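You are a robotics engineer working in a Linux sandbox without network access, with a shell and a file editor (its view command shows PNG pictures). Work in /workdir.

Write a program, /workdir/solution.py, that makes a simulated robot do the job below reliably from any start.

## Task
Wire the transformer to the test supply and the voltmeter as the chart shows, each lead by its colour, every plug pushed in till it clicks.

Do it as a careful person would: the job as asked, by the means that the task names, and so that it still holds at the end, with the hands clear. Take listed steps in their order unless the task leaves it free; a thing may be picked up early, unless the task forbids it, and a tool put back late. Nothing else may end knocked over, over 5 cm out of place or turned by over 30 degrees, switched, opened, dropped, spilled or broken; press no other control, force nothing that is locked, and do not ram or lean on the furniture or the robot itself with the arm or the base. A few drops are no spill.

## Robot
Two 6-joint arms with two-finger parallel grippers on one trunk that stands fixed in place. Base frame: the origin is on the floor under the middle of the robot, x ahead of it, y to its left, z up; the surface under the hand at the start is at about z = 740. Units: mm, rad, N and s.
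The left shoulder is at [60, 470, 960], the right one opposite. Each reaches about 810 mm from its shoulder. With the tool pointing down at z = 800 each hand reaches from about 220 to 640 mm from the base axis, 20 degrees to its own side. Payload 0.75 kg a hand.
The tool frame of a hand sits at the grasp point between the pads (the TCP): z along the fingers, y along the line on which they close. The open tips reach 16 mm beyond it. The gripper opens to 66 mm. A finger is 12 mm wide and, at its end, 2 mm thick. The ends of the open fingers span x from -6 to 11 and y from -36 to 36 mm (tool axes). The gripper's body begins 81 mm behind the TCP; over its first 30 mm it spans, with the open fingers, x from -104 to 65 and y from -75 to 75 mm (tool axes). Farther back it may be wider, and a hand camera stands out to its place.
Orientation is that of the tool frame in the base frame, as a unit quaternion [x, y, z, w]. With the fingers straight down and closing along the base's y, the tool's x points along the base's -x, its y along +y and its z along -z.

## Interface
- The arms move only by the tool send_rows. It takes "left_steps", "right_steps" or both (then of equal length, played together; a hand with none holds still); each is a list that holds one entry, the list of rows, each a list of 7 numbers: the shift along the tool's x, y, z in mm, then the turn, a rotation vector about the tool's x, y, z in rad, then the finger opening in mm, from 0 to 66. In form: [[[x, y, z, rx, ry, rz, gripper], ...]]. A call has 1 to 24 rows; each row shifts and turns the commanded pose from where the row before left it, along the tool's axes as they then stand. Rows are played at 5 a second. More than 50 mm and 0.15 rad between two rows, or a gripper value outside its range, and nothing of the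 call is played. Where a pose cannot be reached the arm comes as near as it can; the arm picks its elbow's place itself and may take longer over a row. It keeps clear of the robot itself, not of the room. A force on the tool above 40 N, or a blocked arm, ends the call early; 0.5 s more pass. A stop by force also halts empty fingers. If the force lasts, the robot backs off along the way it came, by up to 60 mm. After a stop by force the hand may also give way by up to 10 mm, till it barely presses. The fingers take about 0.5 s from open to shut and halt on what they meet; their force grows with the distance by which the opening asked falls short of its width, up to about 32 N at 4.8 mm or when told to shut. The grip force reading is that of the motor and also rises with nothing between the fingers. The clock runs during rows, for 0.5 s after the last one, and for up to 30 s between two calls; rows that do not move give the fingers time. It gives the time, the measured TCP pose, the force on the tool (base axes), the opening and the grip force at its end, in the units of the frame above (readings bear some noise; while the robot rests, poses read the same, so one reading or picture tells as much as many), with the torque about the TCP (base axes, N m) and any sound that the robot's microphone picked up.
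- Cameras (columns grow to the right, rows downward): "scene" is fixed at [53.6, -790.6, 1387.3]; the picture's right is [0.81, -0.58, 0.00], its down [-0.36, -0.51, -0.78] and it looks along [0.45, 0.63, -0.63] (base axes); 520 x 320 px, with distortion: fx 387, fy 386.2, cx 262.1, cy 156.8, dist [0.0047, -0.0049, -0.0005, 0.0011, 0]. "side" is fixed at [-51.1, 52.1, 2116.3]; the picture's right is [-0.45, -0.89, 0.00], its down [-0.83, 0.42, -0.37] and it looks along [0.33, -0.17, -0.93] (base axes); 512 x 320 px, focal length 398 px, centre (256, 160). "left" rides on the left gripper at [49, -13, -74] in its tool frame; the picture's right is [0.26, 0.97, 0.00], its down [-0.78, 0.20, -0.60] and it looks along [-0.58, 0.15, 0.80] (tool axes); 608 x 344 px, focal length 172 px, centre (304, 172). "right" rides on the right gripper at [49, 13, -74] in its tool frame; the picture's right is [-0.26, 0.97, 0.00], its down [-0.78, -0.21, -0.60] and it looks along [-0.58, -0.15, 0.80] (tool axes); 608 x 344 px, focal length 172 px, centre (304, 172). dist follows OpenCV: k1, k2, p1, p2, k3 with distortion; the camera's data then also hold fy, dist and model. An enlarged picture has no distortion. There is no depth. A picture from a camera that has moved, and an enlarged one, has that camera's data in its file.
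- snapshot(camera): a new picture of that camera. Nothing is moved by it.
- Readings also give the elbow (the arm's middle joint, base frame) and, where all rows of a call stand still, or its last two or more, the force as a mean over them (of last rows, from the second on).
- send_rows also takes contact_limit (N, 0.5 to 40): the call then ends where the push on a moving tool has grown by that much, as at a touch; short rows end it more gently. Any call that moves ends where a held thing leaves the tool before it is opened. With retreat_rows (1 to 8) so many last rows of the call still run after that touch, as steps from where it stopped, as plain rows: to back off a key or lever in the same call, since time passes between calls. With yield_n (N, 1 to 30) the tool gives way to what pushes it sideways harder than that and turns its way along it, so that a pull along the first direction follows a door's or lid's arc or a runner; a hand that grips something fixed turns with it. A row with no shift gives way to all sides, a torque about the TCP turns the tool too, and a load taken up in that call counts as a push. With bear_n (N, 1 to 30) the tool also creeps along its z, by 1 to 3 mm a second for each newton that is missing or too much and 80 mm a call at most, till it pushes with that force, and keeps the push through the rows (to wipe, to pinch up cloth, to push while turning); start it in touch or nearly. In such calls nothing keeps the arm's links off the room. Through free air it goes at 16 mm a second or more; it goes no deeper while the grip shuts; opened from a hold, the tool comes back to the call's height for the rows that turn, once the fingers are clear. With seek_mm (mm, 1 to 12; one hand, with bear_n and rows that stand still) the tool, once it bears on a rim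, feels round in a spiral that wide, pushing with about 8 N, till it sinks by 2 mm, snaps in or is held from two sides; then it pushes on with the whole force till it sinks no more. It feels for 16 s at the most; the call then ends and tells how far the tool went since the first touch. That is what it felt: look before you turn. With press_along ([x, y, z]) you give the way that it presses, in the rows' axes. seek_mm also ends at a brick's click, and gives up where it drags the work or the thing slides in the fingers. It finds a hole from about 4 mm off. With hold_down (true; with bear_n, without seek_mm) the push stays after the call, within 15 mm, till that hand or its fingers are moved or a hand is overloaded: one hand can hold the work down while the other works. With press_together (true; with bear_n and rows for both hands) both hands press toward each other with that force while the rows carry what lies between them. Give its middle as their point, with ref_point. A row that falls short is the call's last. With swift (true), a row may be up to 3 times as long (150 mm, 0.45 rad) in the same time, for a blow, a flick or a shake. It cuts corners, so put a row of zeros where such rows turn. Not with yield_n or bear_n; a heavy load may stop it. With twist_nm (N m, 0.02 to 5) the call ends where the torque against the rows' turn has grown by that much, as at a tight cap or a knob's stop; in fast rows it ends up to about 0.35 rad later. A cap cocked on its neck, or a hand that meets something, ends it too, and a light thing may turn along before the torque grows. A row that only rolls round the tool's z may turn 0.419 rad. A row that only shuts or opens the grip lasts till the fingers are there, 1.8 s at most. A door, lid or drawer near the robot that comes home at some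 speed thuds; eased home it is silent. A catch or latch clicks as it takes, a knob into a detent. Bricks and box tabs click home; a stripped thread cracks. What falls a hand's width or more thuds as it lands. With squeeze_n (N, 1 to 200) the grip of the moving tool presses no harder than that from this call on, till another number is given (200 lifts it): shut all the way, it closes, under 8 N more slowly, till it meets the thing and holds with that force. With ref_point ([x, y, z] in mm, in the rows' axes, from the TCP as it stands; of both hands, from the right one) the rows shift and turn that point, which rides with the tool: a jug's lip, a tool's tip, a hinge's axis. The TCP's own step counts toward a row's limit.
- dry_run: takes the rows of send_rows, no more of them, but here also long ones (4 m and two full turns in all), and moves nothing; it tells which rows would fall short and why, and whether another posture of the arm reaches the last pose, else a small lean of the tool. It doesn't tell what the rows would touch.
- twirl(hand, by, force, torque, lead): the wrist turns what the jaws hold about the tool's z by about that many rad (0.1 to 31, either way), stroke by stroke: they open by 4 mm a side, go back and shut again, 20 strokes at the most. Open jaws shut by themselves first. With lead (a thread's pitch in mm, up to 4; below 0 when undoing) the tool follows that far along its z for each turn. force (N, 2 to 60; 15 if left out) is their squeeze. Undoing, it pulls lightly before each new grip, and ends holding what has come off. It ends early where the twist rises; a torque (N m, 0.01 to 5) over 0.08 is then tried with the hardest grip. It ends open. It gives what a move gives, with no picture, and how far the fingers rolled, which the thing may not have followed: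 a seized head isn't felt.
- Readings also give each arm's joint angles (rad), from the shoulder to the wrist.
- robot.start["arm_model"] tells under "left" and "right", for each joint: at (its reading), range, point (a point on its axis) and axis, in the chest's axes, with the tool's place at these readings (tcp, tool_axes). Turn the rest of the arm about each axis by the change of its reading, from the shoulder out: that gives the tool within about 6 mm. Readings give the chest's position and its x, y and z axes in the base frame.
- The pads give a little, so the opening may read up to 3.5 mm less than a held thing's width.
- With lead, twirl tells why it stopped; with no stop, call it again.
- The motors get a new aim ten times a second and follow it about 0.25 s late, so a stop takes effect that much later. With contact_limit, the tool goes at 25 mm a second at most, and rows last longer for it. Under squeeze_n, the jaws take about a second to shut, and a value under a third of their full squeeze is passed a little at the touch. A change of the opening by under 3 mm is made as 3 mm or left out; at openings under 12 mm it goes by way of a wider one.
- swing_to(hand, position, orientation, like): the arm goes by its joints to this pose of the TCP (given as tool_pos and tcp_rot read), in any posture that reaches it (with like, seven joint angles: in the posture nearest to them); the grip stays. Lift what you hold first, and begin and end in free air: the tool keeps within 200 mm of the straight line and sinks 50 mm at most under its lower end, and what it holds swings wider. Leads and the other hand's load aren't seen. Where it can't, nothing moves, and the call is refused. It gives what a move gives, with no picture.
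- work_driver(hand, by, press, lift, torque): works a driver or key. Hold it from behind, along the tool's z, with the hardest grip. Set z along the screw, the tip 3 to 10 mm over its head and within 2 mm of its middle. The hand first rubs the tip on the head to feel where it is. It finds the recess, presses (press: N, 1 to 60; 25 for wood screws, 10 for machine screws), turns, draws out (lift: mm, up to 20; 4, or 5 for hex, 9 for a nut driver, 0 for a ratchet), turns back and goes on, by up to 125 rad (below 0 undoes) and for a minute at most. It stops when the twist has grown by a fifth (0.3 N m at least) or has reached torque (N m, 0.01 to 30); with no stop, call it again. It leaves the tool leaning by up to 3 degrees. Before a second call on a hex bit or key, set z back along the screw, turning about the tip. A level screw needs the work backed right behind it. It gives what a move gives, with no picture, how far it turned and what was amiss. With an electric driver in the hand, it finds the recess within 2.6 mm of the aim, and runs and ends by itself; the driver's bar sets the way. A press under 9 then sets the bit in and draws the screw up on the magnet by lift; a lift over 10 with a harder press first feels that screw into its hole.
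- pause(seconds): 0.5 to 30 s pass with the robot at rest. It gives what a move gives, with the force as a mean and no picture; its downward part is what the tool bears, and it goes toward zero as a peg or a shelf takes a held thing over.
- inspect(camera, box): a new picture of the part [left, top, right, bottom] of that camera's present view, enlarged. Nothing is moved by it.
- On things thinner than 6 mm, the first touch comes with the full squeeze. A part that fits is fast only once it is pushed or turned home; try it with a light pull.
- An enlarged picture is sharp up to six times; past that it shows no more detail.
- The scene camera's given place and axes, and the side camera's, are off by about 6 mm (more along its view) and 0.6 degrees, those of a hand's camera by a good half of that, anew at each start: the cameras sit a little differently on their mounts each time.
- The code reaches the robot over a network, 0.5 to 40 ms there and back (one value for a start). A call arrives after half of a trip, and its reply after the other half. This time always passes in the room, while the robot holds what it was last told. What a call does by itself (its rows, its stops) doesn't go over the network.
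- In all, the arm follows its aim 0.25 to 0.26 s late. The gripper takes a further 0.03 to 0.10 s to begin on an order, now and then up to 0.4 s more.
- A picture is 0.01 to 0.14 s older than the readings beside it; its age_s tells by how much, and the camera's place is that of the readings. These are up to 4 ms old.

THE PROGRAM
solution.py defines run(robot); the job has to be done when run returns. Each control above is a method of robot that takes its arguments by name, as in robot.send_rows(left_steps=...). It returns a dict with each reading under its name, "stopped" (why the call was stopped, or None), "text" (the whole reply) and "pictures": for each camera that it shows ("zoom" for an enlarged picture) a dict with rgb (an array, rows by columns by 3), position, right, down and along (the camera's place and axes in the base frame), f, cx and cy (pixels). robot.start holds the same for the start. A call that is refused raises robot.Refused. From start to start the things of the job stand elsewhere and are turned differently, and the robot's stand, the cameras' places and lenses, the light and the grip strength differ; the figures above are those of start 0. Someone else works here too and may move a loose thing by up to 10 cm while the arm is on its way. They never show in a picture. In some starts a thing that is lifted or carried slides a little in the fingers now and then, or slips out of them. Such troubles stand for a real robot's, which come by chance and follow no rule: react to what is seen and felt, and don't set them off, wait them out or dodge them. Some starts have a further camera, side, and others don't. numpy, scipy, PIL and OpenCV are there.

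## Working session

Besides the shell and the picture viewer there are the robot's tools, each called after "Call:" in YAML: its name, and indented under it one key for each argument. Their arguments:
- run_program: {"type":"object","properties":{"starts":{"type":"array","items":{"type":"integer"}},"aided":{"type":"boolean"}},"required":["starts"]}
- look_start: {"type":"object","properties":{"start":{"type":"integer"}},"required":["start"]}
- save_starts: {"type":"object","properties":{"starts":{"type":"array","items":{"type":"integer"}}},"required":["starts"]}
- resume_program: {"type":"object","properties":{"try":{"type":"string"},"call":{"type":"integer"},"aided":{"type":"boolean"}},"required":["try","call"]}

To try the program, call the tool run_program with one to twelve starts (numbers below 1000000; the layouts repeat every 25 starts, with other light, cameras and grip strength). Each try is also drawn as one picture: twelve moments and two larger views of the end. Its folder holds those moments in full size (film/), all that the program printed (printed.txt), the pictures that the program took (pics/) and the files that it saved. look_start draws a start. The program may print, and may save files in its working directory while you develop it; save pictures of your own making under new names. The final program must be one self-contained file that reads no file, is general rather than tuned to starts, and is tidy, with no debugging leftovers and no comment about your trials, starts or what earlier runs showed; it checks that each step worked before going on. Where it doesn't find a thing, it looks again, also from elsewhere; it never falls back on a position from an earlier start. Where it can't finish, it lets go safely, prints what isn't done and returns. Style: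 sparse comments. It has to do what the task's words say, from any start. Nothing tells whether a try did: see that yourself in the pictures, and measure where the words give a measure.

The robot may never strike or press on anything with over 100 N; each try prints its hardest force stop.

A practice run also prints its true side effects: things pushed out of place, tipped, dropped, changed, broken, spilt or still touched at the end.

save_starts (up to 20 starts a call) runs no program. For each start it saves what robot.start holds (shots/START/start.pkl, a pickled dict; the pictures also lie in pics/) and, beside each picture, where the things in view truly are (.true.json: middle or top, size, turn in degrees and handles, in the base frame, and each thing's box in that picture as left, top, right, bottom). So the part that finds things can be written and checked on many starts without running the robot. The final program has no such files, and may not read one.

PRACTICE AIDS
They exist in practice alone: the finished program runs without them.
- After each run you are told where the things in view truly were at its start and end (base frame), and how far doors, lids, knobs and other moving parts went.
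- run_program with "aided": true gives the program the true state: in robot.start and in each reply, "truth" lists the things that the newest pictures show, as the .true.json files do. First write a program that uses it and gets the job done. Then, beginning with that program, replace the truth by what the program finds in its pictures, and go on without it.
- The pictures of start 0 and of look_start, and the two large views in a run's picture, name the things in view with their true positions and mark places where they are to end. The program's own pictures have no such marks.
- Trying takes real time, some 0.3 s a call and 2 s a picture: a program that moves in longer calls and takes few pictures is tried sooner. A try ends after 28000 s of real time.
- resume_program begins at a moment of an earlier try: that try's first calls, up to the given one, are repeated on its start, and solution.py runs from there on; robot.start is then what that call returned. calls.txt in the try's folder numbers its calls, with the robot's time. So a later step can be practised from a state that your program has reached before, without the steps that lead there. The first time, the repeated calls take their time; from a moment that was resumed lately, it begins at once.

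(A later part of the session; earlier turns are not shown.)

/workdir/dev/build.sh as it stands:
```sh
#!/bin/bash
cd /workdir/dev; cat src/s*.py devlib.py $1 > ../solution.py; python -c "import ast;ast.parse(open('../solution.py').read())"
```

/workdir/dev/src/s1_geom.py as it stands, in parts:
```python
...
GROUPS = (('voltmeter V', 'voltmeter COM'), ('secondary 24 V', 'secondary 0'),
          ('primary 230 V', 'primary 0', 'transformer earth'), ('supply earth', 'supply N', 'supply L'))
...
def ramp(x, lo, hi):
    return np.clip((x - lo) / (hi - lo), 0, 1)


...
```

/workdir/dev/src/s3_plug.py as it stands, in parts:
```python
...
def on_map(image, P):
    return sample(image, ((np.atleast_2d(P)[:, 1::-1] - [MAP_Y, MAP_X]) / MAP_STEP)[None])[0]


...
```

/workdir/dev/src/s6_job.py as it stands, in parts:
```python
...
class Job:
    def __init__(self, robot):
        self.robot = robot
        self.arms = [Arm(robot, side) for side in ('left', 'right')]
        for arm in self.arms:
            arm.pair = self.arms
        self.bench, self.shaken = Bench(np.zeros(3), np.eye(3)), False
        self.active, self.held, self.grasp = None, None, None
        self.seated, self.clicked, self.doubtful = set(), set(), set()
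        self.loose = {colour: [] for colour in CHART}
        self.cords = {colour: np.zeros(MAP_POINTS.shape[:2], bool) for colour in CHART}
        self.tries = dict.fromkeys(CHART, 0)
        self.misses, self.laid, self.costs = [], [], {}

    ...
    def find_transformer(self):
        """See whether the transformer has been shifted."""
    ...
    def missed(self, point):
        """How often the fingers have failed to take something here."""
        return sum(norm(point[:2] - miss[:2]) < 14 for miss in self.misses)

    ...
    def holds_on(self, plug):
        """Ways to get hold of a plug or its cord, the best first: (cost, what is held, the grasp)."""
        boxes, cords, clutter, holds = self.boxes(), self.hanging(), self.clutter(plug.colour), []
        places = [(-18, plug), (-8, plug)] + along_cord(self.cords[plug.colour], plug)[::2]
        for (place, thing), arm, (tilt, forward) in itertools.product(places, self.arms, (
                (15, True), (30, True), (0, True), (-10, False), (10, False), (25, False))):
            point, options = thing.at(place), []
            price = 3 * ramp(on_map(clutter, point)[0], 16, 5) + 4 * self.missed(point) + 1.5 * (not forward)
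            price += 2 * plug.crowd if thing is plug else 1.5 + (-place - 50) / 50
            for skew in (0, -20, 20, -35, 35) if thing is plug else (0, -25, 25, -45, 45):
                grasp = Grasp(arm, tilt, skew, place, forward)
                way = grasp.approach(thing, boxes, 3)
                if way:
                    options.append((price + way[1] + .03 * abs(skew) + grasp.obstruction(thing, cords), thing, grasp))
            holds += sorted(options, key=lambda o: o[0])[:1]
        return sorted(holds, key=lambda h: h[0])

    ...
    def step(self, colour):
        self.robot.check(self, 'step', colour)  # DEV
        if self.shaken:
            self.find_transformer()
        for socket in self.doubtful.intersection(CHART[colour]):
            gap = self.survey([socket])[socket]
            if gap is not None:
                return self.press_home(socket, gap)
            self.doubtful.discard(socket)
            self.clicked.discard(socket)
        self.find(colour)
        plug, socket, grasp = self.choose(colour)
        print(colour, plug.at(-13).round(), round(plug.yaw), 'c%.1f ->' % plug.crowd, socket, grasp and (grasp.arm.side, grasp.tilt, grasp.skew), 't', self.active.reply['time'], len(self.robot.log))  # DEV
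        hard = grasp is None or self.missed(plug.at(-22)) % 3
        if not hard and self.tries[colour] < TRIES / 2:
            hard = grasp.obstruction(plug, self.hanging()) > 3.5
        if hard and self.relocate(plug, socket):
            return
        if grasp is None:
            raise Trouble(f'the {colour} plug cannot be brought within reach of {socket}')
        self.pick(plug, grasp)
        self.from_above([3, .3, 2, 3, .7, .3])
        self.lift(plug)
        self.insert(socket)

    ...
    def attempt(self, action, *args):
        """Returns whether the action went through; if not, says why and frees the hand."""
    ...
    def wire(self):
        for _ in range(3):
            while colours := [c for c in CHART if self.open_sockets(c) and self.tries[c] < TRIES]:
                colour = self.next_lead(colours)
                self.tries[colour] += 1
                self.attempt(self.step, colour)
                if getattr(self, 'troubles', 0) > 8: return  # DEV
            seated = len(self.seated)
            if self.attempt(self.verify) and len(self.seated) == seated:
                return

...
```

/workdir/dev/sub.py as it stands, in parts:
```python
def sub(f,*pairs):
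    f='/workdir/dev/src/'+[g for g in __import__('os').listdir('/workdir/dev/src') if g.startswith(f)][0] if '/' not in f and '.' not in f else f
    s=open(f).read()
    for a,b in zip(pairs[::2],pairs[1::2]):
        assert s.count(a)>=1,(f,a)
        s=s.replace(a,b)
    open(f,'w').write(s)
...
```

```bash
cd /workdir/dev; cat src/s4_arm.py; cat devlib.py
```

```text
# ---------------------------------------------------------------- arms

UPPER_ARM, FOREARM, HAND = np.array([59.55, 0, 300]), 300., 199.7
LOW = np.array([-3.054, -1.815, .035, -3.054, -1.833, -3.054])
HIGH = np.array([3.054, 1.222, 3.107, 3.054, 2.199, 3.054])
# A joint's aim leads it by SAG, and by PLAY in the way that it moves.
SAG = np.array([0, -18, -4, 0, 0, 0]) * 1e-3
PLAY = np.array([4, 18, 9, 3, 6, 3]) * 1e-3
STIFFNESS = np.array([160, 150, 260, 85, 180, 100]) * 1e3
# Spread of: joint zeros, the bench's place, the camera's turn and shift on its mount
CAL_SIGMA = np.r_[np.radians([1.5, .7, .7, 3.5, 2, 3.5]), 50, 90, 4, np.radians([.35] * 3), 3, 3, 3]
POSE_SIGMA = np.r_[np.radians([.12] * 3), .4, .4, .4]


def camera_axes(picture):
    u, _, vt = np.linalg.svd(np.array([picture['right'], picture['down'], picture['along']]).T)
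    return u @ vt


class Arm:
    def __init__(self, robot, side):
        self.robot, self.side = robot, side
        self.sign = 1 if side == 'left' else -1
        start = robot.start
        self.shoulder = np.round(np.array(start['arm_model'][side]['point'][1]) + start['chest position'])
        self.pair, self.clicked = [self], False
        self.read(start)
        self.way, self.sag = np.zeros(6), SAG.copy()
        self.aim, self.grip = self.q.copy(), 66.
        p, R = self.nominal(self.q)
        picture = start['pictures'][side]
        self.mount = R.T @ (picture['position'] - p), R.T @ camera_axes(picture)
        self.lens = picture['f'], np.array([picture['cx'], picture['cy']])
        self.prior = np.zeros(15)
        self.prior[6:9] = -510, 0, -TABLE_Z
        self.cal, self.cov = self.prior.copy(), np.diag(CAL_SIGMA ** 2)
        self.mount_info, self.mount_seen = np.zeros((6, 6)), np.zeros(6)
        self.sightings = []

    # kinematics

    def nominal(self, q):
        R1 = rz(q[0]) @ ry(q[1])
        R2 = R1 @ ry(q[2])
        R = R2 @ rz(q[3]) @ ry(q[4]) @ rz(q[5])
        return self.shoulder + R1 @ UPPER_ARM + FOREARM * R2[:, 2] + HAND * R[:, 2], R

    def jacobian(self, q):
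        R1 = rz(q[0]) @ ry(q[1])
        R2 = R1 @ ry(q[2])
        R3 = R2 @ rz(q[3])
        elbow = self.shoulder + R1 @ UPPER_ARM
        wrist = elbow + FOREARM * R2[:, 2]
        z = (R3 @ ry(q[4]))[:, 2]
        axes = np.array([Z, R1[:, 1], R1[:, 1], R2[:, 2], R3[:, 1], z])
        points = np.array([self.shoulder, self.shoulder, elbow, wrist, wrist, wrist])
        return np.r_[np.cross(axes, wrist + HAND * z - points).T, axes.T]

    def pose(self, q=None, cal=None):
        """The tool in the bench frame."""
        q, cal = self.q if q is None else q, self.cal if cal is None else cal
        p, R = self.nominal(q + cal[:6])
        return p + cal[6:9], R

    def camera(self, q=None, cal=None):
        cal = self.cal if cal is None else cal
        p, R = self.pose(q, cal)
        return p + R @ (self.mount[0] + cal[12:]), R @ rot(cal[9:12]) @ self.mount[1]

    def solutions(self, p, R):
        """Joint readings, within their ranges or not, that put the tool at this bench pose."""
        w = p - self.cal[6:9] - HAND * R[:, 2] - self.shoulder
        upper, offset = norm(UPPER_ARM), np.arctan2(UPPER_ARM[0], UPPER_ARM[2])
        c = (w @ w - upper ** 2 - FOREARM ** 2) / (2 * upper * FOREARM)
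        if abs(c) > 1:
            return []
        waist, bend = np.arctan2(w[1], w[0]), np.arccos(c)
        lean = np.arctan2(np.hypot(w[0], w[1]), w[2]) - np.arctan2(FOREARM * np.sin(bend), upper + FOREARM * c)
        M = (rz(waist) @ ry(lean + bend)).T @ R
        pitch = np.arccos(np.clip(M[2, 2], -1, 1))
        return [wrap(np.array([waist, lean - offset, bend + offset, np.arctan2(s * M[1, 2], s * M[0, 2]), s * pitch,
                               np.arctan2(s * M[2, 1], -s * M[2, 0])]) - self.cal[:6]) for s in (1, -1)]

    def nearest(self, p, R, like=None):
        like = self.q if like is None else like
        return min(self.solutions(p, R), key=lambda q: abs(q - like).sum(), default=None)

    def with_wrist(self, p, q):
        """These wrist angles, and the first three joints changed to bring the tool to p."""
        q = q.copy()
        for _ in range(5):
            J = self.jacobian(q)[:3, :3]
            q[:3] += np.linalg.solve(J.T @ J + 100 * np.eye(3), J.T @ (p - self.pose(q)[0]))
        return q

    # readings and moves

    def read(self, reply):
        """Take in a reply. The arm at rest creeps a little, so both are read."""
        self.reply = reply
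        self.clicked |= 'snap' in str(reply.get('heard'))
        for arm in self.pair:
            joints, p, quaternion, gap, arm.force = (np.array(reply[f'{arm.side}_{key}']) for key in (
                'joint angles', 'tool_pos', 'tcp_rot', 'finger_gap', 'force'))
            arm.q, arm.gap = np.delete(joints, 2) * arm.mirror(), float(gap)
            arm.refine(p, Rotation.from_quat(quaternion).as_matrix())

    def refine(self, p, R):
        """Correct the joint readings to the tool's read pose, which is finer."""
        weight = np.array([10] * 3 + [1200] * 3)
        p0, R0 = self.nominal(self.q)
        J = self.jacobian(self.q) * weight[:, None]
        self.q = self.q + np.linalg.solve(J.T @ J + 1e5 * np.eye(6), J.T @ (np.r_[p - p0, rotvec(R @ R0.T)] * weight))

    def mirror(self):
        return np.array([-self.sign, 1, 1, -self.sign, 1, -self.sign])

    def play(self, aims, **options):
        """Send these joint aims as rows. Returns False where the arm was stopped."""
        for first in range(0, len(aims), 24):
            part, rows = aims[first:first + 24], []
            p0, R0 = self.nominal(self.aim)
            for aim in part:
                p, R = self.nominal(aim)
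                rows.append([*map(float, R0.T @ (p - p0)), *map(float, rotvec(R0.T @ R)), float(self.grip)])
                p0, R0 = p, R
            self.read(self.robot.send_rows(**{self.side + '_steps': [rows]}, **options))
            if self.reply['stopped'] or 'as far as the arm can' in self.reply['text']:
                self.aim, self.way = self.q.copy(), np.zeros(6)
                return False
            self.aim = part[-1]
        return True

    def follow(self, path, speed=20., **options):
        """Move through these joint readings, leading each joint by its play."""
        path = np.array([self.q, *path])
        poses = [self.nominal(q) for q in path]
        cost = [max(norm(b[0] - a[0]) / speed, norm(rotvec(a[1].T @ b[1])) / .09, abs(dq).max() / .15, 1e-6)
                for a, b, dq in zip(poses, poses[1:], np.diff(path, axis=0))]
        total = np.r_[0, np.cumsum(cost)]
        n = int(np.ceil(total[-1]))
        marks = np.r_[(np.arange(n) + .5) / n, 1] * total[-1] if n > 1 else total[-1:]
        qs = np.array([np.interp(marks, total, column) for column in path.T]).T
        aims, lead, way, last = [], self.aim - self.q, self.way.copy(), self.q.copy()
        for q in qs:
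            moves = abs(q - last) > .0012
            turned = moves & (np.sign(q - last) != way)
            way, last = np.where(turned, np.sign(q - last), way), np.where(moves, q, last)
            lead = np.where(turned | (abs(q - self.q) > .15), self.sag + way * PLAY, lead)
            aims.append(np.clip(q + lead, LOW + .004, HIGH - .004))
        self.way = way
        if not self.play(self.spaced(aims), **options):
            return False
        moved = way * (self.q - qs[max(0, len(qs) - 4)] if len(qs) > 3 else self.q - path[0]) > .012
        if not options and abs(self.aim - self.q).max() < .07:
            self.sag[1:3] += (.4 * moved * (self.aim - self.q - way * PLAY - self.sag))[1:3]
        return True

    def spaced(self, aims):
        out = [self.aim]
        for aim in aims:
            (p0, R0), (p1, R1) = self.nominal(out[-1]), self.nominal(aim)
            n = int(max(norm(p1 - p0) / 45, norm(rotvec(R0.T @ R1)) / .135)) + 1
            out += list(np.linspace(out[-1], aim, n + 1)[1:])
        return out[1:]

    def swing(self, q):
        p, R = self.nominal(q)
        self.read(self.robot.swing_to(
            hand=self.side, position=p.tolist(), orientation=Rotation.from_matrix(R).as_quat().tolist(),
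            like=np.insert(q * self.mirror(), 2, 0).tolist()))
        self.aim, self.way = q.copy(), np.zeros(6)

    def path(self, start, q, via=()):
        """Postures on the way from start to q, the tool on straight lines through the via points."""
        points = np.array([self.pose(start)[0], *via, self.pose(q)[0]])
        total = np.r_[0, np.cumsum(norm(np.diff(points, axis=0)) + 1e-3)]
        shares = np.union1d(np.linspace(0, 1, 17)[1:], total[1:] / total[-1])
        path = [self.with_wrist(np.array([np.interp(u * total[-1], total, c) for c in points.T]),
                                start + u * (q - start)) for u in shares]
        return path[:-1] + [q]

    def line(self, p, R=None, speed=15., **options):
        """A straight move of the tool."""
        p0, R0 = self.pose()
        turn = np.zeros(3) if R is None else rotvec(R @ R0.T)
        n = int(max(norm(p - p0) / 12, norm(turn) / .08)) + 1
        path = [self.q]
        for u in np.arange(1, n + 1) / n:
            q = self.nearest(p0 + u * (p - p0), rot(u * turn) @ R0, path[-1])
            if q is None:
                return False
            path.append(q)
        return self.follow(path[1:], speed, **options)

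    def relax(self):
        self.way = np.zeros(6)
        return self.play(self.spaced([self.q + self.sag]))

    def fingers(self, opening):
        self.grip = opening
        return self.play([self.aim] * 3)

    # pictures and calibration

    def look(self, at=None, width=200):
        """A picture, enlarged round a bench point if one is given."""
        t, R = self.camera()
        if at is None:
            picture = self.robot.snapshot(camera=self.side)['pictures'][self.side]
        else:
            f, c = self.lens
            d = (at - t) @ R
            half = width / 2 * c / c[0]
            middle = np.clip(c + f * d[:2] / max(d[2], 1), half, 2 * c - half)
            box = [int(round(v)) for v in (*(middle - half), *(middle + half))]
            picture = self.robot.inspect(camera=self.side, box=box)['pictures']['zoom']
        R = camera_axes(picture) @ self.mount[1].T
        self.refine(picture['position'] - R @ self.mount[0], R)
        view = View(picture, *self.camera())
        view.open = view.mask.copy()
        p, R = self.pose()
        for side in (-1, 1):
            for piece in (FINGER_TIP, FINGER_ROOT):
                view.hide(p + finger(piece, self.gap, side) @ R.T, .004 if self.mount_info.any() else .05)
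        view.hide(p + np.array([[x, y, -62] for x in (-14, 25) for y in (-85, 85)]) @ R.T)
        return view

    def hidden(self, q, points):
        """How many of these bench points the open fingers would hide from the camera."""
        p, R = self.pose(q)
        t, C = self.mount

        def pixels(P):
            d = (P - t) @ C
            return d[:, :2] / np.maximum(d[:, 2:], 1)

        fingers = [pixels(finger(FINGER_TIP, 66, side)) for side in (-1, 1)]
        return sum(depth_in(outline, uv) > -.05 for outline in fingers for uv in pixels((points - p) @ R))

    def check_fingers(self, view):
        """Find the camera's place on its mount from the open fingers' edges."""
        edges, pose, mask = finger_edges(self.gap), (view.t, view.R), view.mask
        view.t, view.R, view.mask = *self.mount, view.open
        edges.slide(view, 14)
        ok, _, H = edges.fit(view, np.diag(CAL_SIGMA[9:] ** 2), (8, 6, 4, 3, 2))
        if ok.sum() > .8 * len(ok):
            x = np.r_[rotvec(view.R @ self.mount[1].T), view.t - self.mount[0]]
            self.mount_seen, self.mount_info = x, np.linalg.inv(
                np.linalg.inv(H + np.diag(CAL_SIGMA[9:] ** -2.) / 9) + np.diag([1e-6] * 3 + [.1] * 3))
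            self.calibrate()
        (view.t, view.R), view.mask = pose, mask

    def camera_slopes(self, q):
        t, R = self.camera(q)
        steps = np.diag(CAL_SIGMA * 1e-3)
        moved = [self.camera(q, self.cal + step) for step in steps]
        turns = rotvec(np.array([m[1] for m in moved]) @ R.T)
        return t, R, (np.c_[turns, np.array([m[0] for m in moved]) - t] / steps.sum(1)[:, None]).T

    def calibrate(self):
        for _ in range(3 if len(self.sightings) < 6 else 1):
            H = np.diag(CAL_SIGMA ** -2.)
            g = H @ (self.prior - self.cal)
            H[9:, 9:] += self.mount_info
            g[9:] += self.mount_info @ (self.mount_seen - self.cal[9:])
            for q, t_seen, R_seen, info in self.sightings:
                t, R, J = self.camera_slopes(q)
                r = np.r_[rotvec(R_seen @ R.T), t_seen - t]
                w = 1 / (1 + r @ info @ r / 25) if len(self.sightings) > 5 else 1
                H += w * J.T @ info @ J
                g += w * J.T @ info @ r
            self.cov = np.linalg.inv(H)
            self.cal = self.cal + self.cov @ g

    def sight_panels(self, view, edges):
        """Fit the instruments' fronts in the view and learn from it. Returns whether they fit."""
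        t, R, J = self.camera_slopes(self.q)
        cov = 2 * J @ self.cov @ J.T + np.diag(4 * POSE_SIGMA ** 2)
        doubt = np.sqrt(np.trace(cov[:3, :3]) + np.trace(cov[3:, 3:]) / (t[0] ** 2 + t[2] ** 2))
        for attempt in range(5):
            view.t, view.R = t, R
            if attempt and doubt < .041:
                cov, doubt = cov * (.041 / doubt) ** 2, .041
            if doubt > .04 and match_sketch(view, cov) < .5:
                continue
            edges.slide(view, min(.035, 1.5 * doubt) * view.f)
            reaches = attempt % 2 * (12, 9) + (6, 5, 4, 3, 2.5, 2) if doubt > .015 else (4, 3, 2)
            ok, seen, H = edges.fit(view, cov, reaches)
            view.fit = ok.sum(), seen.sum(), doubt  # DEV
            share = ok.sum() / max(1, seen.sum())
            if ok.sum() > 70 and share > (.66 if doubt > .015 else .5) or ok.sum() > 22 and share > .8 and doubt < .02:
                info = np.linalg.inv(np.linalg.inv(H + np.linalg.inv(cov) / 100) + np.diag(POSE_SIGMA ** 2))
                self.sightings.append((self.q.copy(), view.t, view.R, info))
                self.calibrate()
                return True
        view.t, view.R = t, R
        return False

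import pickle,time,io
np.set_printoptions(precision=2,suppress=True,linewidth=220)
class Logged:
    def __init__(s,robot):
        s.robot=robot;s.start=robot.start;s.Refused=robot.Refused;s.log=[('start',{},dict(robot.start))];s.truth=robot.start.get('truth');s.calls=0;s.truth0=s.truth
    def __getattr__(s,name):
        def call(**kw):
            s.calls+=1;r=getattr(s.robot,name)(**kw);s.log.append((name,kw,dict(r)))
            if r.get('truth'): s.truth=r['truth']
            if r.get('stopped'): print('  STOP',len(s.log)-1,r['stopped'][:200])
            elif 'as far as' in r.get('text',''): print('  SHORT',len(s.log)-1,r['text'][:300])
            return r
        return call
    def error(s,plug):
        T=s.truth
        if not T: return ''
        tr=[t for t in (s.truth0 or [])+T if 'transf' in t['name']]
        c=[t for t in T if t['name']==plug.colour+' plug']
        if not tr or not c: return ''
        o=np.array(tr[-1]['centre'])+[-68,-3.5,0];o[2]=740
        t=min(c,key=lambda t:norm(np.array(t['centre'])-o-plug.at(-13)))
        return 'E%s y%.0f p%.0f/%.0f'%((plug.at(-13.2)-np.array(t['centre'])+o).round(1),np.degrees(wrap(np.radians(plug.yaw-t['yaw']-90))),np.degrees(np.arcsin(plug.axis[2])),90-t['tilt'])
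    def note(s,kind,**kw): s.log.append((kind,kw,None))
    def check(s,job,name,*args): s.log.append(('check',dict(name=name,calls=s.calls,truth=s.truth0,state=freeze((job,args),s)),None))
    def save(s): pickle.dump(s.log,open('log.pkl','wb'))
def freeze(obj,robot):
    class P(pickle.Pickler):
        def persistent_id(p,o):
            if o is robot: return 'robot'
            if isinstance(o,type) and o.__name__ in('Job','Arm','Plug','Grasp','Edges','Bench'): return o.__name__
    f=io.BytesIO();P(f).dump(obj);return f.getvalue()
def thaw(kw,robot):
    class U(pickle.Unpickler):
        def persistent_load(u,k): return robot if k=='robot' else globals()[k]
    robot.truth0=kw['truth'];robot.calls=kw['calls']
    return U(io.BytesIO(kw['state'])).load()
def run(robot):
    import traceback
    r=Logged(robot)
    try: main(r) if 'main' in globals() else Job(r).work()
    except Exception: print(traceback.format_exc()[-1500:])
    r.save();print('\n'*3000)
```

```bash
cd /workdir/dev; cat sub.py; python - <<'E'
from sub import *
sub('s4',"self.pair, self.clicked = [self], False","self.pair, self.clicked, self.popped = [self], False, False",
 "        self.clicked |= 'snap' in str(reply.get('heard'))\n","        self.clicked |= 'snap' in str(reply.get('heard'))\n        self.popped |= 'pop' in str(reply.get('heard'))\n")
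sub('s6',"""            price = 3 * ramp(on_map(clutter, point)[0], 16, 5) + 4 * self.missed(point) + 1.5 * (not forward)
            price += 2 * plug.crowd if thing is plug else 1.5 + (-place - 50) / 50
""","""            free = on_map(clutter, point)[0]
            price = 3 * ramp(free, 16, 5) + 4 * self.missed(point) + 1.5 * (not forward)
            price += 2 * plug.crowd if thing is plug else 1.5 + (-place - 50) / 50 + 4 * ramp(free, 20, 10)
""",
"""                self.attempt(self.step, colour)
""","""                self.attempt(self.step, colour)
                if any(arm.popped for arm in self.arms):
                    self.attempt(self.verify)
""",
"""        if self.shaken:
            self.find_transformer()
        for group in GROUPS:
""","""        for arm in self.arms:
            arm.popped = False
        if self.shaken:
            self.find_transformer()
        for group in GROUPS:
""")
E
grep -h "heard" -r /workdir/*/03[01]*/calls.txt 2>/dev/null | head -3; ls /workdir; ls /workdir/* | head -30; ./build.sh; cat h2.py; cat t.sh
```

```text
def sub(f,*pairs):
    f='/workdir/dev/src/'+[g for g in __import__('os').listdir('/workdir/dev/src') if g.startswith(f)][0] if '/' not in f and '.' not in f else f
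    s=open(f).read()
    for a,b in zip(pairs[::2],pairs[1::2]):
        assert s.count(a)>=1,(f,a)
        s=s.replace(a,b)
    open(f,'w').write(s)
def between(f,a,b,new):
    f='/workdir/dev/src/'+[g for g in __import__('os').listdir('/workdir/dev/src') if g.startswith(f)][0]
    s=open(f).read();i=s.index(a);j=s.index(b,i) if b else len(s)
    open(f,'w').write(s[:i]+new+s[j:])
dev
pics
runs
shots
solution.py
start0
v
/workdir/solution.py

/workdir/dev:
G.pkl
a1.py
a10.py
a11.py
a2.py
a3.py
a4.py
a5.py
a6.py
a7.py
a8.py
a9.py
b1.py
b2.py
b3.py
b4.py
base.py
build.sh
c1.py
c10.py
c11.py
c12.py
c13.py
c14.py
c15.py
c2.py
c3.py
import os,re
for run in sorted(os.listdir('../runs')):
    if run<'027': continue
    txt=open(f'../runs/{run}/printed.txt').read();out=[]
    for l in txt.split('\n'):
        m=re.match(r'(brown|blue|green) \[(.*?)\] (\S+) c(\S+) -> (.*?) (None|\()',l)
        if m: out.append({'brown':'N','blue':'B','green':'G'}[m[1]]+('*' if float(m[4])>.6 else ''));last=1
        elif re.match('(red|black) ',l): last=0
        elif l.startswith(' relocate') and last: out[-1]+='r'
        elif l.startswith('setback') and last and out: out[-1]+='!'
    print(run[9:].rjust(5),str(int(run[9:])%25).rjust(2),' '.join(out),'' if 'done: all' in txt else ' <<<')
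#!/bin/bash
# t.sh run...: only what is unusual
for r in "$@"; do echo "== $r"; python - $r <<'Q'
import sys,re
prev='';ns=[];Fs=[];ds=[]
for l in open(f'/workdir/runs/{sys.argv[1]}/printed.txt'):
    l=l.rstrip()
    if not l or re.match(r'(left|right) \d',l): continue
    m=re.match(r'  push (\w+) \[.*?\] (\d+) (.*?) ?(E.*)?$',l)
    if m:
        t=m[3].split();F=[float(x.split(',')[-1]) for x in t];ns.append(len(t));Fs.append(int(max(F+[0])));d=float(t[-1].split(':')[1].split(',')[0]) if t else 0;ds.append(d)
        if m[1]=='True' and len(t)<36 and 11<d<15: continue
        l=f'  push {m[1]} @{m[2]} n{len(t)} last {t[-1] if t else ""} maxF {max(F+[0]):.0f} {m[4] or ""}'
    elif re.match(r'  (see|near|held|down)',l) or re.match(r'  sight \w+ True',l) or re.match(r'  transformer \d',l): continue
    elif l.startswith('  stand'):
        m=re.search(r'\[ *(\S+)',l)
        if m and 'None' not in l and abs(float(m[1]))<2.2: continue
    elif re.match(r'(brown|blue|green|red|black) ',l): prev=l;continue
    if prev: print(re.sub(r' +',' ',prev).replace("'",'')[:150]);prev=''
    l=re.sub(r' \(the readings.*','',l);l=re.sub(r' +',' ',l).replace("'",'')
    print(l[:170])
print(' n',*ns,'F',*Fs)
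Q
done
```

```bash
cd /workdir/dev; cat src/s3_plug.py; cat src/s2_view.py
```

```text
# ---------------------------------------------------------------- plugs

HUES = {'green': -133, 'blue': 120}


def table_colour(view):
    v, u = np.mgrid[4:view.mask.shape[0]:8, 4:view.mask.shape[1]:8]
    uv = np.c_[u.ravel(), v.ravel()]
    d = np.c_[(uv - view.c) / view.f, np.ones(len(uv))] @ view.R.T
    P = view.t - d * view.t[2] / np.minimum(d[:, 2:], -1e-3)
    rgb = view.rgb[uv[:, 1], uv[:, 0]]
    ok = (view.shows(uv) & (P[:, 0] > -300) & (P[:, 0] < -3) & (abs(P[:, 1]) < 550)
          & (rgb.min(1) > .65 * rgb.max(1)) & (rgb.max(1) > 60))
    if ok.sum() < 30:
        return np.array([150., 158., 137.])
    level = rgb[ok].mean(1)
    return np.median(rgb[ok] / level[:, None], 0) * np.percentile(level, 60)


def likeness(rgb, colour):
    """How much each pixel, given relative to the table's colour, looks like this lead."""
    top = rgb.max(-1)
    a, b = ((rgb[..., k] - rgb[..., 1]) / (top + .1) for k in (0, 2))
    chroma = np.hypot(a, b)
    if colour == 'black':
        # Shadows keep the table's tint; the plug does not, save on its darkest facets.
        tint = a + .6 * b + .25 * ramp(top, .27, .14)
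        return ramp(chroma, .27, .17) * ramp(tint, -.045, .025) * ramp(top - .3 * ramp(tint, 0, .08), .7, .35)
    hue = np.degrees(np.arctan2(b, a))
    # Bright light pales brown toward red's hue, but red is then the stronger colour.
    redder = hue + 13 + 28 * (np.clip(chroma, .42, .75) - .42)
    if colour == 'red':
        return ramp(chroma, .12, .28) * ramp(redder, -3, 3) * ramp(hue, 30, 15)
    if colour == 'brown':
        return ramp(chroma, .12, .25) * ramp(redder, 3, -3) * ramp(hue, -72, -59)
    return ramp(chroma, .12, .28) * ramp(abs(hue - HUES[colour]), 26, 16)


class Plug:
    """A plug's pose: p is the middle of the body's front, A's first column the pin's way."""

    def __init__(self, colour, p, A):
        self.colour, self.p, self.A = colour, p, A
        self.score = self.fit = self.crowd = 0.

    @property
    def axis(self):
        return self.A[:, 0]

    @property
    def yaw(self):
        return np.degrees(np.arctan2(self.axis[1], self.axis[0]))

    def at(self, s):
        return self.p + np.multiply.outer(s, self.axis)

    def into(self, p, R):
        return Plug(self.colour, R.T @ (self.p - p), R.T @ self.A)

    def out_of(self, p, R):
        return Plug(self.colour, R @ self.p + p, R @ self.A)

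    def moved(self, x):
        """Turned and shifted in its own axes, about the middle of the body."""
        A = self.A @ rot(x[:3])
        return Plug(self.colour, self.at(-BODY / 2) + self.A @ x[3:] + BODY / 2 * A[:, 0], A)

    def hull(self, radius=7.5, ends=(1, -BODY - CONE)):
        return np.array([self.p + self.A @ [s, radius * np.cos(a), radius * np.sin(a)]
                         for s in ends for a in np.arange(8) * np.pi / 4])

    def plausible(self):
        return self.score > .45 and self.fit > .55 or self.score > .72 and self.fit > .25


def plug_pattern():
    """Points (along, across) on and beside a plug, with weights for its colour."""
    body = np.linspace(-BODY + 2.5, -2.5, 7)
    groups = (([(s, w) for s in body for w in (-4.7, -1.7, 1.7, 4.7)], .8),
              ([(-BODY - s, 0) for s in (2, 5, 8, 11)], .2),
              ([(s, w) for s in body for w in (-9, 9)], -.5),
              ([(s, w) for s in (2.5, 5) for w in (-4.5, 4.5)], -.3),
              ([(s, 0) for s in (4, 7, 10)], -.1),
              ([(-BODY - s, w) for s in (3, 6) for w in (-6.5, 6.5)], -.2))
    return (np.array([p for points, _ in groups for p in points]),
            np.array([w / len(points) for points, w in groups for _ in points]))


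PATTERN, PATTERN_WEIGHT = plug_pattern()
MAP_X, MAP_Y, MAP_STEP = -276., -620., 1.5
MAP_POINTS = np.stack(np.meshgrid(MAP_X + MAP_STEP * np.arange(330), MAP_Y + MAP_STEP * np.arange(827),
                                  [FLAT], indexing='ij'), -1)[:, :, 0].astype(np.float32)


def top_view(view):
    """The picture laid out on the table, in units of the table's colour, and its px/mm there."""
    uv = view.project(MAP_POINTS, view.t.astype(np.float32), view.R.astype(np.float32))
    ray = MAP_POINTS - view.t
    depth = np.maximum(ray @ view.R[:, 2], 1)
    detail = view.f / depth * view.t[2] / norm(ray) * view.shows(uv)
    return sample(view.rgb, uv) / table_colour(view).astype(np.float32), detail


def lying_plugs(rgb, known, colour, least=.52):
    """Plugs of one colour in a top view, the best first."""
    rows, cols = np.nonzero(known)
    if not len(rows):
        return []
    window = np.s_[rows.min():rows.max() + 1, cols.min():cols.max() + 1]
    like = np.where(known, likeness(rgb, colour), .35)[window].astype(np.float32)
    best, way = np.zeros_like(like), np.zeros_like(like)
    for yaw in np.radians(np.arange(0, 360, 10)):
        kernel = np.zeros((41, 41), np.float32)
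        at = ((PATTERN + [BODY / 2, 0]) @ rz(yaw)[:2, :2].T / MAP_STEP + 20).round().astype(int)
        np.add.at(kernel, tuple(at.T), PATTERN_WEIGHT)
        value = cv2.filter2D(like, -1, kernel)
        way[value > best] = yaw
        best = np.maximum(best, value)
    best *= known[window]
    plugs = []
    while best.max() > least and len(plugs) < 5:
        i, j = np.unravel_index(best.argmax(), best.shape)
        A = rz(way[i, j])
        plugs.append(Plug(colour, MAP_POINTS[window][i, j] + BODY / 2 * A[:, 0], A))
        cv2.circle(best, (int(j), int(i)), 7, 0, -1)
        ends = [(int(j + s * A[1, 0]), int(i + s * A[0, 0])) for s in (-16, 12)]
        cv2.line(best, *ends, 0, 9)
    return plugs


def cord_pixels(rgb, colour):
    """Where a top view shows this lead. A black cord is too thin for its tint to tell."""
    like = likeness(rgb, colour)
    if colour == 'black':
        top = rgb.max(-1) + .01
        ground = cv2.morphologyEx(top, cv2.MORPH_CLOSE, np.ones((7, 7)))
        like = np.maximum(like, ramp(top / ground, .75, .55) * ramp(np.ptp(rgb, axis=-1) / (top + .1), .25, .15))
    return like > .4


def on_map(image, P):
    return sample(image, ((np.atleast_2d(P)[:, 1::-1] - [MAP_Y, MAP_X]) / MAP_STEP)[None])[0]


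def along_cord(cord, plug, step=5.):
    """Places on a plug's cord: (the place, the plug as it would lie with the cord straight)."""
    like = cv2.GaussianBlur(cord.astype(np.float32), (0, 0), 1.)
    paths, ways, scores = plug.at(-BODY - CONE)[None, None], np.radians([plug.yaw + 180]), np.zeros(1)
    for _ in range(36):
        turns = np.tile(np.radians([-22, -10, 0, 10, 22]), len(ways))
        paths, ways = paths.repeat(5, 0), ways.repeat(5) + turns
        ends = paths[:, -1] + step * np.c_[np.cos(ways), np.sin(ways), 0 * ways]
        scores = scores.repeat(5) + on_map(like, ends) - 1.5 * turns ** 2
        cells = np.c_[ends[:, :2] / 2, ways / .15].round()
        order = np.argsort(-scores)
        best = order[np.sort(np.unique(cells[order], axis=0, return_index=True)[1])[:400]]
        paths, ways, scores = np.concatenate([paths, ends[:, None]], 1)[best], ways[best], scores[best]
    path, places = paths[0], []
    seen = on_map(like, path) > .35
    for k in range(2, len(path) - 1):
        if k > 11 and not seen[k - 12:k].any():
            break
        if seen[k - 1:k + 2].all():
            way, place = unit(path[k - 1] - path[k + 1]), -BODY - CONE - k * step
            places.append((place, Plug(plug.colour, path[k] - place * way, rz(np.arctan2(way[1], way[0])))))
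    return places


def onto_cord(cord, plug, place):
    """Shift the plug sideways till that place lies on the cord. None if no cord is near."""
    like = cv2.GaussianBlur(cord.astype(np.float32), (0, 0), 1.)
    options = [plug.moved(np.array([0, 0, 0, 0, t, 0])) for t in sorted(range(-10, 11), key=abs)]
    values = [on_map(like, option.at(place + np.arange(-8, 9, 2))).mean() for option in options]
    return options[np.argmax(values)] if max(values) > .3 else None


def crowding(view, plug):
    """How much of the ground on which the fingers would come down is taken by cords (0 to 1)."""
    spots = [(s, side * w, -3) for s in range(-34, -9, 2) for w in (8.5, 10, 11.5, 13, 14.5) for side in (-1, 1)]
    uv = view.project(plug.p + np.array(spots) @ plug.A.T)
    rgb = sample(view.rgb, uv[None])[0] / table_colour(view)
    cord = np.max([likeness(rgb, colour) for colour in CHART if not colour == plug.colour == 'black'], 0)
    return ramp((cord * view.shows(uv)).mean(), .04, .2)


def plug_outline(plug, eye):
    """Edge points in the plug's axes as seen from eye."""
    eye = plug.A.T @ (eye - plug.p)
    a = (np.arange(8) + .5) * np.pi / 4
    corner = FLAT / np.cos(np.pi / 8) * np.c_[0 * a, np.cos(a), np.sin(a)]
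    face = np.c_[0 * a, np.cos(a - np.pi / 8), np.sin(a - np.pi / 8)]
    lit = (face @ eye - FLAT) / norm(eye) > .14
    across = unit(np.cross(X, eye))
    e = Edges()
    for k in range(8):
        c, d = corner[k], corner[k - 1]
        if lit[k] != lit[(k + 1) % 8]:
            e.line(c - 1.5 * X, c - (BODY - 3) * X, c, 20, 'side')
        elif lit[k] and min(unit(eye) @ face[k], unit(eye) @ face[(k + 1) % 8]) > .35:
            e.line(c - 1.5 * X, c - (BODY - 1.5) * X, across, 10, 'facet', weight=.5)
        for s, way, cover, part in ((0, 1, 2.8, 'front'), (-BODY, -1, 4.8, 'rear')):
            if lit[k] != (way * (eye[0] - s) > 0):
                for u in (.2, .4, .6, .8):
                    P = .94 * (d + u * (c - d)) + s * X
                    if abs(P @ across) > cover:
                        e.add(P[None], unit(c - d), way * X, True, 1.5, part)
    for side in (-1, 1):
        w = side * across
        e.line(3 * X + 1.7 * w, (PIN - 2.5) * X + 1.7 * w, w, 8, 'pin', weight=.5)
    e.line(PIN * X - .5 * across, PIN * X + .5 * across, X, 3, 'tip')
    return e


def outline_in(view, plug):
    e = plug_outline(plug, view.t)
    return e, *image_normals(view, plug.p + e.P @ plug.A.T, e.T @ plug.A.T, e.N @ plug.A.T)[:2]


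def fit_plug(view, plug, sigma, like=None):
    """The plug's pose that fits the picture, near the given one. sigma: degrees, mm in its axes."""
    sigma = np.r_[np.radians(sigma[:3]), sigma[3:]]
    rgb = view.rgb / table_colour(view).astype(np.float32)
    if like is None:
        like = likeness(cv2.GaussianBlur(rgb, (0, 0), .8), plug.colour)
    like = np.where(view.mask, like, .4).astype(np.float32)
    scale = view.f / ((plug.at(-BODY / 2) - view.t) @ view.R[:, 2])
    outline, _, normals = outline_in(view, plug)
    share = dict(side=.25, facet=0, front=.3, rear=.05, pin=.15, tip=.1)
    if not view.shows(view.project(plug.at(np.array([0., 6.])))).any():
        share['rear'] = .3
    weight = np.array([share[part] / (outline.part == part).sum() for part in outline.part])

    def colour_score(xs, blur):
        axis = rot(xs[:, :3])[:, :, 0] @ plug.A.T
        middle = plug.at(-BODY / 2) + xs[:, 3:] @ plug.A.T
        across = unit(np.cross(axis, view.t - middle))
        P = middle[:, None] + (PATTERN[:, :1] + BODY / 2) * axis[:, None] + PATTERN[:, 1:] * across[:, None]
        return sample(cv2.GaussianBlur(like, (0, 0), blur), view.project(P)) @ PATTERN_WEIGHT

    def score(xs, k):
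        blur = max(1., scale * .75 ** k * 1.6)
        gy, gx = np.gradient(cv2.GaussianBlur(np.log(rgb + .15), (0, 0), blur), axis=(0, 1))
        P = (outline.P + BODY / 2 * X) @ rot(xs[:, :3]).transpose(0, 2, 1) + xs[:, None, 3:]
        uv = view.project(plug.at(-BODY / 2) + P @ plug.A.T)
        slope = norm(sample(gx, uv) * normals[:, :1] + sample(gy, uv) * normals[:, 1:])
        return colour_score(xs, 1.5 * blur) + np.where(view.shows(uv), np.tanh(4 * blur * slope), .3) @ weight

    x, _ = search(score, np.diag(sigma ** 2), 7, 1000)
    x[0] = 0
    steps = np.diag([1e-4] * 3 + [1e-2] * 3)
    for reach in (1.5, 1., .7, .5, .4):
        reach = max(2., np.round(2 * reach * scale) / 2)
        e, uv, n = outline_in(view, plug.moved(x))
        at, values = profiles(np.dstack([rgb, like]), uv, n, reach)
        slope = norm(gaussian_filter1d(values[..., :3], 2, 1, order=1))
        drop = ramp(-gaussian_filter1d(values[..., 3], 4, 1, order=1), 0, .05)
        rim = np.isin(e.part, ('side', 'front', 'rear'))
        d, height = peaks(at, slope * np.where(rim[:, None], .25 + .75 * drop, 1), reach)
        d += peaks(*rebase(at, slope, d), 1.)[0]
        found = uv + d[:, None] * n
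        seen = view.shows(uv + 2 * n)
        ok = seen & (height > .012) & (abs(d) < reach)
        for _ in range(3):
            poses = [plug.moved(x + step) for step in np.r_[np.zeros((1, 6)), steps]]
            uvs = np.array([view.project(q.p + e.P @ q.A.T) for q in poses])
            r = ((found - uvs[0]) * n).sum(1)
            J = (((uvs[1:] - uvs[0]) * n).sum(-1) / steps.sum(1)[:, None]).T
            w = ok * e.weight / (1 + (2.5 * r / reach) ** 2) ** 2
            H = J.T @ (J * w[:, None]) + np.diag(sigma ** -2.)
            x += np.linalg.solve(H, J.T @ (w * r) - x / sigma ** 2)
    fitted, good = plug.moved(x), ok & (abs(r) < 1.3)
    fitted.score = float(colour_score(x[None], scale * .7)[0])
    groups = (('side',), ('front',), ('pin', 'tip')) if seen[e.part == 'front'].any() else (('side',), ('rear',))
    fitted.fit = np.mean([good[k].sum() / max(3, seen[k].sum()) for k in (np.isin(e.part, g) for g in groups)])
    fitted.debug = dict(found=found, uv=uvs[0], ok=ok, r=r, n=n, e=e, H=H, x=x, like=like)  # DEV
    return fitted


def socket_empty(view, seat):
    """Whether the bright ring round the socket's hole is to be seen."""
    circle = np.array([rx(a) @ Y for a in np.arange(16) * np.pi / 8])
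    shifts = np.array(list(itertools.product([-.4], *2 * [np.arange(-1.5, 1.6, .25)])))[:, None]
    hole, ring, face = (sample(view.gray, view.project(seat.p + (shifts + radius * circle) @ seat.A.T)) + 5
                        for radius in (1, 2.54, 4.2))
    return np.median(ring / np.maximum(hole, face), 1).max() > 1.4


def plug_in_socket(view, seat):
    """The plug that stands in this seat, judged by its rear half, or None."""
    mask, best = view.mask.copy(), None
    rgb = cv2.GaussianBlur(view.rgb / table_colour(view), (0, 0), .8)
    tint = (rgb[..., ::2] - rgb[..., 1:2]) / (rgb.max(-1, keepdims=True) + .1)
    like = likeness(rgb, seat.colour)
    body = view.project(seat.at(np.linspace(-27, -12, 9))[:, None] + np.outer((-3, 0, 3), Y))
    if sample(like, body).mean() < .1:
        return None
    like = np.maximum(like, ramp(norm(tint - np.median(sample(tint, body), (0, 1))), .1, .05))
    for gap in (.5, 4, 7.5, 11):
        guess = Plug(seat.colour, seat.at(-gap), seat.A)
        view.hide(guess.hull(11, (PIN + 2, -6)))
        plug = fit_plug(view, guess, [1, 2, 2, 1.2, 1, .7], like)
        view.mask = mask.copy()
        plug.score = sample(like, view.project(plug.at(np.linspace(-26, -4, 23)))[None]).mean()
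        if plug.score > .5 and plug.fit > (best.fit + .15 if best else .35):
            best = plug
    return best


def rebase(at, response, centre):
    """Short pieces of the profiles round the given places."""
    near = np.arange(-7, 7.1, .5)
    return near, np.array([np.interp(c + near, at, line) for c, line in zip(centre, response)])

# ---------------------------------------------------------------- pictures

# A finger in tool axes, y counted outward from its pad
FINGER_TIP = np.array([[8.5, 0, 16], [8.5, 2.7, 16], [-1, 0, 16], [-1, 2.7, 16],
                       [20, 0, -38], [20, 24, -38], [-20, 0, -38], [-20, 24, -38]])
FINGER_ROOT = np.array([[x, y, z] for x, z in ((21, -38), (31, -49), (29, -60), (22, -70),
                                               (-24, -58), (-20, -38)) for y in (0, 26)])


def finger(points, gap, side):
    return (points + [0, gap / 2, 0]) * [1, side, 1]


def sample(image, uv):
    shape = uv.shape[:-1]
    uv = uv.reshape(-1, shape[-1], 2).astype(np.float32)
    out = cv2.remap(image, uv, None, cv2.INTER_LINEAR, borderMode=cv2.BORDER_REPLICATE)
    return out.reshape(shape + image.shape[2:])


class View:
    """A hand camera's picture; t and R place the camera (right, down, along)."""

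    def __init__(self, picture, t, R):
        self.rgb = picture['rgb'].astype(np.float32)
        self.gray = self.rgb.mean(2)
        self.f = picture['f']
        self.c = np.array([picture['cx'], picture['cy']]) - .5
        self.t, self.R = t, R
        self.mask = np.zeros(self.gray.shape, np.uint8)
        self.mask[2:-2, 2:-2] = 1

    def project(self, P, t=None, R=None):
        t, R = (self.t, self.R) if t is None else (t, R)
        d = (P - t[..., None, :]) @ R
        return self.c + self.f * d[..., :2] / np.maximum(d[..., 2:], 1)

    def ray(self, uv):
        return unit(self.R @ np.r_[(uv - self.c) / self.f, 1])

    def move(self, x):
        self.t, self.R = self.t + x[3:], rot(x[:3]) @ self.R

    def hide(self, P, margin=0.):
        """Mask out the convex hull of these points."""
        if ((P - self.t) @ self.R[:, 2]).min() < 3:
            return
        hull = cv2.convexHull(np.clip(self.project(P), -3e4, 3e4).round().astype(np.int32))
        cv2.fillConvexPoly(self.mask, hull, 0)
        cv2.polylines(self.mask, [hull], True, 0, max(1, int(2 * margin * self.f)))

    def shows(self, uv):
        rows, cols = self.mask.shape
        return self.mask[np.clip(uv[..., 1], 0, rows - 1).astype(int),
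                         np.clip(uv[..., 0], 0, cols - 1).astype(int)] > 0


def image_normals(view, P, T, N):
    """Pixels of edge points P with tangents T, their normals towards N, and px/mm across."""
    uv = view.project(P)
    n = unit(view.project(P + .1 * T) - uv)[:, ::-1] * [1, -1]
    scale = 10 * (n * (view.project(P + .1 * N) - uv)).sum(1)
    return uv, n * np.where(scale < 0, -1, 1)[:, None], abs(scale)


def profiles(image, uv, n, reach):
    at = np.arange(-reach - 6, reach + 6.1, .5)
    line = uv[:, None] + at[:, None] * n[:, None]
    along = (n[:, ::-1] * [1, -1])[:, None]
    return at, sum(sample(image, line + k * along) for k in (-1, 0, 1)) / 3


def peaks(at, response, reach):
    """Place and height of the best peak near the middle of each profile."""
    i = np.arange(len(response))
    j = (response * np.exp(-.5 * (at / reach) ** 2))[:, 12:-12].argmax(1) + 12
    for _ in range(2):
        j = j + (response[i, j + 1] > response[i, j]) - (response[i, j - 1] > response[i, j])
    a, b, c = response[i, j - 1], response[i, j], response[i, j + 1]
    return at[j] + .5 * np.clip(.5 * (a - c) / np.minimum(a - 2 * b + c, -1e-6), -1, 1), b


def search(score, cov, rounds, first=1200):
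    """Cross-entropy search for the best score(samples, round) under a Gaussian prior."""
    mean, spread, prior = np.zeros(len(cov)), cov, np.linalg.inv(cov)
    for k in range(rounds):
        xs = mean + rng.standard_normal((first if k < 2 else 400, len(cov))) @ np.linalg.cholesky(spread).T
        s = score(xs, k)
        best = np.argsort(.003 * ((xs @ prior) * xs).sum(1) - s)[:35]
        mean, spread = xs[best].mean(0), 1.6 * np.cov(xs[best].T) + .08 * spread
    return mean, s[best].mean()


class Edges:
    """Points on known edges: steps from dark to bright along N, or bright ridges."""

    def __init__(self):
        self.P, self.T, self.N = np.zeros((3, 0, 3))
        self.step, self.weight, self.part = np.zeros(0, bool), np.zeros(0), np.zeros(0, str)

    def add(self, P, T, N, step, weight, part):
        for name, value in dict(P=P, T=T + 0 * P, N=N + 0 * P, step=[step] * len(P),
                                weight=[weight] * len(P), part=[part] * len(P)).items():
            setattr(self, name, np.concatenate([getattr(self, name), value]))

    def line(self, a, b, N, count, part='', step=True, weight=1.):
        a, b = np.array(a, float), np.array(b, float)
        self.add(a + np.outer((np.arange(count) + .5) / count, b - a), unit(b - a), N, step, weight, part)

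    def ring(self, centre, radius, count, part, step=False):
        a = np.arange(count) * 2 * np.pi / count
        N = np.c_[0 * a, np.cos(a), np.sin(a)]
        self.add(centre + radius * N, np.cross(X, N), N, step, 1., part)

    def only(self, chosen):
        e = Edges()
        vars(e).update({name: value[chosen] for name, value in vars(self).items()})
        return e

    def slide(self, view, reach):
        """Turn the view by the picture shift that lays these edges best on the picture's."""
        uv, n, scale = image_normals(view, self.P, self.T, self.N)
        ok = view.shows(uv)
        if ok.sum() < 30:
            return
        uv, n, s = uv[ok], n[ok], max(1., .4 * np.median(scale[ok]))
        gy, gx = np.gradient(cv2.GaussianBlur(np.log(view.gray + 15), (0, 0), s))
        (gxy, gxx), gyy = np.gradient(gx), np.gradient(gy)[0]
        at = np.arange(-reach, reach + .1, max(.8 * s, reach / 25))
        shifts = np.stack(np.meshgrid(at, at), -1).reshape(-1, 1, 2)
        slope = (sample(np.dstack([gx, gy]), uv + shifts) * n).sum(-1)
        bend = (sample(np.dstack([gxx, 2 * gxy, gyy]), uv + shifts)
                * np.c_[n[:, 0] ** 2, n[:, 0] * n[:, 1], n[:, 1] ** 2]).sum(-1)
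        fit = np.tanh(np.where(self.step[ok], 6 * s * slope, -12 * s * s * bend)).sum(1)
        view.move(np.r_[np.cross(view.ray(uv.mean(0) + shifts[fit.argmax(), 0]), view.ray(uv.mean(0))), 0, 0, 0])

    def fit(self, view, cov, reaches=(6, 5, 4, 3, 2.5, 2)):
        """Move the view onto the edges. Returns the points that fit, those in sight, the information."""
        prior, x = np.linalg.inv(cov), np.zeros(6)
        steps = np.diag([1e-4] * 3 + [1e-2] * 3)
        for reach in reaches:
            uv, n, scale = image_normals(view, self.P, self.T, self.N)
            seen = view.shows(uv)
            if seen.sum() < 12:
                return seen & False, seen, np.zeros((6, 6))
            at, values = profiles(view.gray, uv, n, reach)
            s = 2 * max(1., .3 * np.median(scale[seen]))
            d, height = peaks(at, np.where(self.step[:, None], s * gaussian_filter1d(values, s, order=1),
                                           -s * s * gaussian_filter1d(values, s, order=2)), reach)
            ok, found = seen & (height > 2) & (abs(d) < reach), uv + d[:, None] * n
            for _ in range(3):
                uv = view.project(self.P)
                r = ((found - uv) * n).sum(1)
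                moved = view.project(self.P, view.t + steps[:, 3:], rot(steps[:, :3]) @ view.R)
                J = (((moved - uv) * n).sum(-1) / steps.sum(1)[:, None]).T
                w = 4 * ok * self.weight / (1 + (4 * r / reach) ** 2) ** 2
                H = J.T @ (J * w[:, None])
                dx = np.linalg.solve(H + prior, J.T @ (w * r) - prior @ x)
                x += dx
                view.move(dx)
        return ok & (abs(r) < 1.2), seen, H


def finger_edges(gap):
    e = Edges()
    for side in (-1, 1):
        for a, b, N, count in (((8.73, 3.14, 15), (15.9, 16.93, -19), X, 14),
                               ((-1.18, .13, 15), (-13.27, 3.47, -19), -X, 14),
                               ((5.7, .12, 16.15), (-.8, .1, 16), Z, 8)):
            e.line(*finger(np.array([a, b]), gap, side), N, count)
    return e


def panel_edges():
    e = Edges()
    radius = {'supply': 8.14, 'transformer': 8.82, 'voltmeter': 8.58}
    for part, y in SOCKETS.values():
        e.ring(np.array([0, y, SOCKET_Z]), radius[part], 36, part, step=part == 'supply')
        e.ring(np.array([-.4, y, SOCKET_Z]), 2.54, 18, part)
    e.line((0, 0, 26), (0, 0, 78), Y, 16, 'transformer', step=False)
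    e.line((.84, 110, 1.1), (.84, -110, 1.1), -Z, 36, 'transformer', weight=.3)
    for y, N in ((-157.8, -Y), (-246.3, Y)):
        e.line((0, y, 77), (0, y, 131), N, 12, 'voltmeter')
    for z, N in ((75.7, Z), (134.4, -Z)):
        e.line((0, -162, z), (0, -244, z), N, 16, 'voltmeter')
    e.line((.63, -160, 1.6), (.63, -248, 1.6), -Z, 16, 'voltmeter', weight=.3)
    for y, N in ((281.2, -Y), (154.3, Y)):
        e.line((.3, y, 7), (.3, y, 109), N, 16, 'supply', weight=.3)
    for z, N in ((2, Z), (114.8, -Z)):
        e.line((.3, 275, z), (.3, 158, z), N, 18, 'supply', weight=.3)
    return e


def panel_sketch():
    """The fronts' rough colours at 1 px/mm, and where the sketch holds."""
    image, known = np.zeros((165, 580, 3), np.float32), np.zeros((165, 580), np.float32)
    for y0, y1, z0, z1, colour in (
            (285, -260, -14, 0, (130, 145, 115)), (281, 154, 0, 113, (165, 160, 145)),
            (116, -116, 0, 92, (135, 70, 25)), (-152, -252, 0, 135, (35, 38, 33)),
            (-158, -246, 74, 132, (170, 165, 150)), (275, 160, 96, 106, (110, 108, 100)),
            (78, 8, 72, 83, (165, 130, 100)), (-14, -104, 72, 83, (165, 130, 100)),
            (112, -110, 56, 66, (150, 100, 65)), (-164, -244, 13, 21, (95, 95, 90)),
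            (-170, -228, 56, 66, (75, 75, 70))):
        image[150 - z1:150 - z0, 300 - y0:300 - y1] = colour
        known[150 - z1:150 - z0, 300 - y0:300 - y1] = 1
    for _, y in SOCKETS.values():
        cv2.circle(image, (int(300 - y), int(152 - SOCKET_Z)), 8, (45, 48, 45), -1)
    cv2.circle(image, (125, 66), 11, (50, 35, 32), -1)
    return image, known


def match_sketch(view, cov, width=300):
    """Move the view so that the fronts' colours lie roughly right. Returns the correlation."""
    def features(rgb):
        log = np.log(rgb + 12).astype(np.float32)
        return np.dstack([log.mean(2), 2.4 * (log[..., 0] - log[..., 1])])

    image, known = panel_sketch()
    known[:, :300 - width] = known[:, 300 + width:] = 0
    sketch, picture = features(image) * known[..., None], features(view.rgb)
    r, c = np.nonzero(known)
    P = np.c_[0 * r, 299.5 - c, 151.5 - r].astype(np.float32)
    seen = np.nonzero(view.shows(view.project(P)))[0]
    if len(seen) < 3000:
        return 0.
    k = rng.choice(seen, 450, replace=False)
    r, c, P = r[k], c[k], P[k]
    scale = view.f / norm(P - view.t).mean()
    blurs = (8, 7, 5, 4, 4, 3, 3, 2, 2, 2, 1.5, 1.5)

    def score(xs, k):
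        a = cv2.GaussianBlur(sketch, (0, 0), blurs[k])[r, c] / cv2.GaussianBlur(known, (0, 0), blurs[k])[r, c, None]
        uv = view.project(P, (view.t + xs[:, 3:]).astype(np.float32), (rot(xs[:, :3]) @ view.R).astype(np.float32))
        b = sample(cv2.GaussianBlur(picture, (0, 0), .7 * blurs[k] * scale), uv)
        w = view.shows(uv)[..., None].astype(np.float32)
        n = w.sum(1, keepdims=True) + 1e-3
        a, b = ((v - (v * w).sum(1, keepdims=True) / n) * w for v in (a, b))
        return ((a * b).sum((1, 2)) / np.sqrt((a * a).sum((1, 2)) * (b * b).sum((1, 2)) + 1e-6)
                * np.minimum(1, n[:, 0, 0] / 330))

    x, value = search(score, cov, len(blurs), 2000)
    view.move(x)
    return value
```

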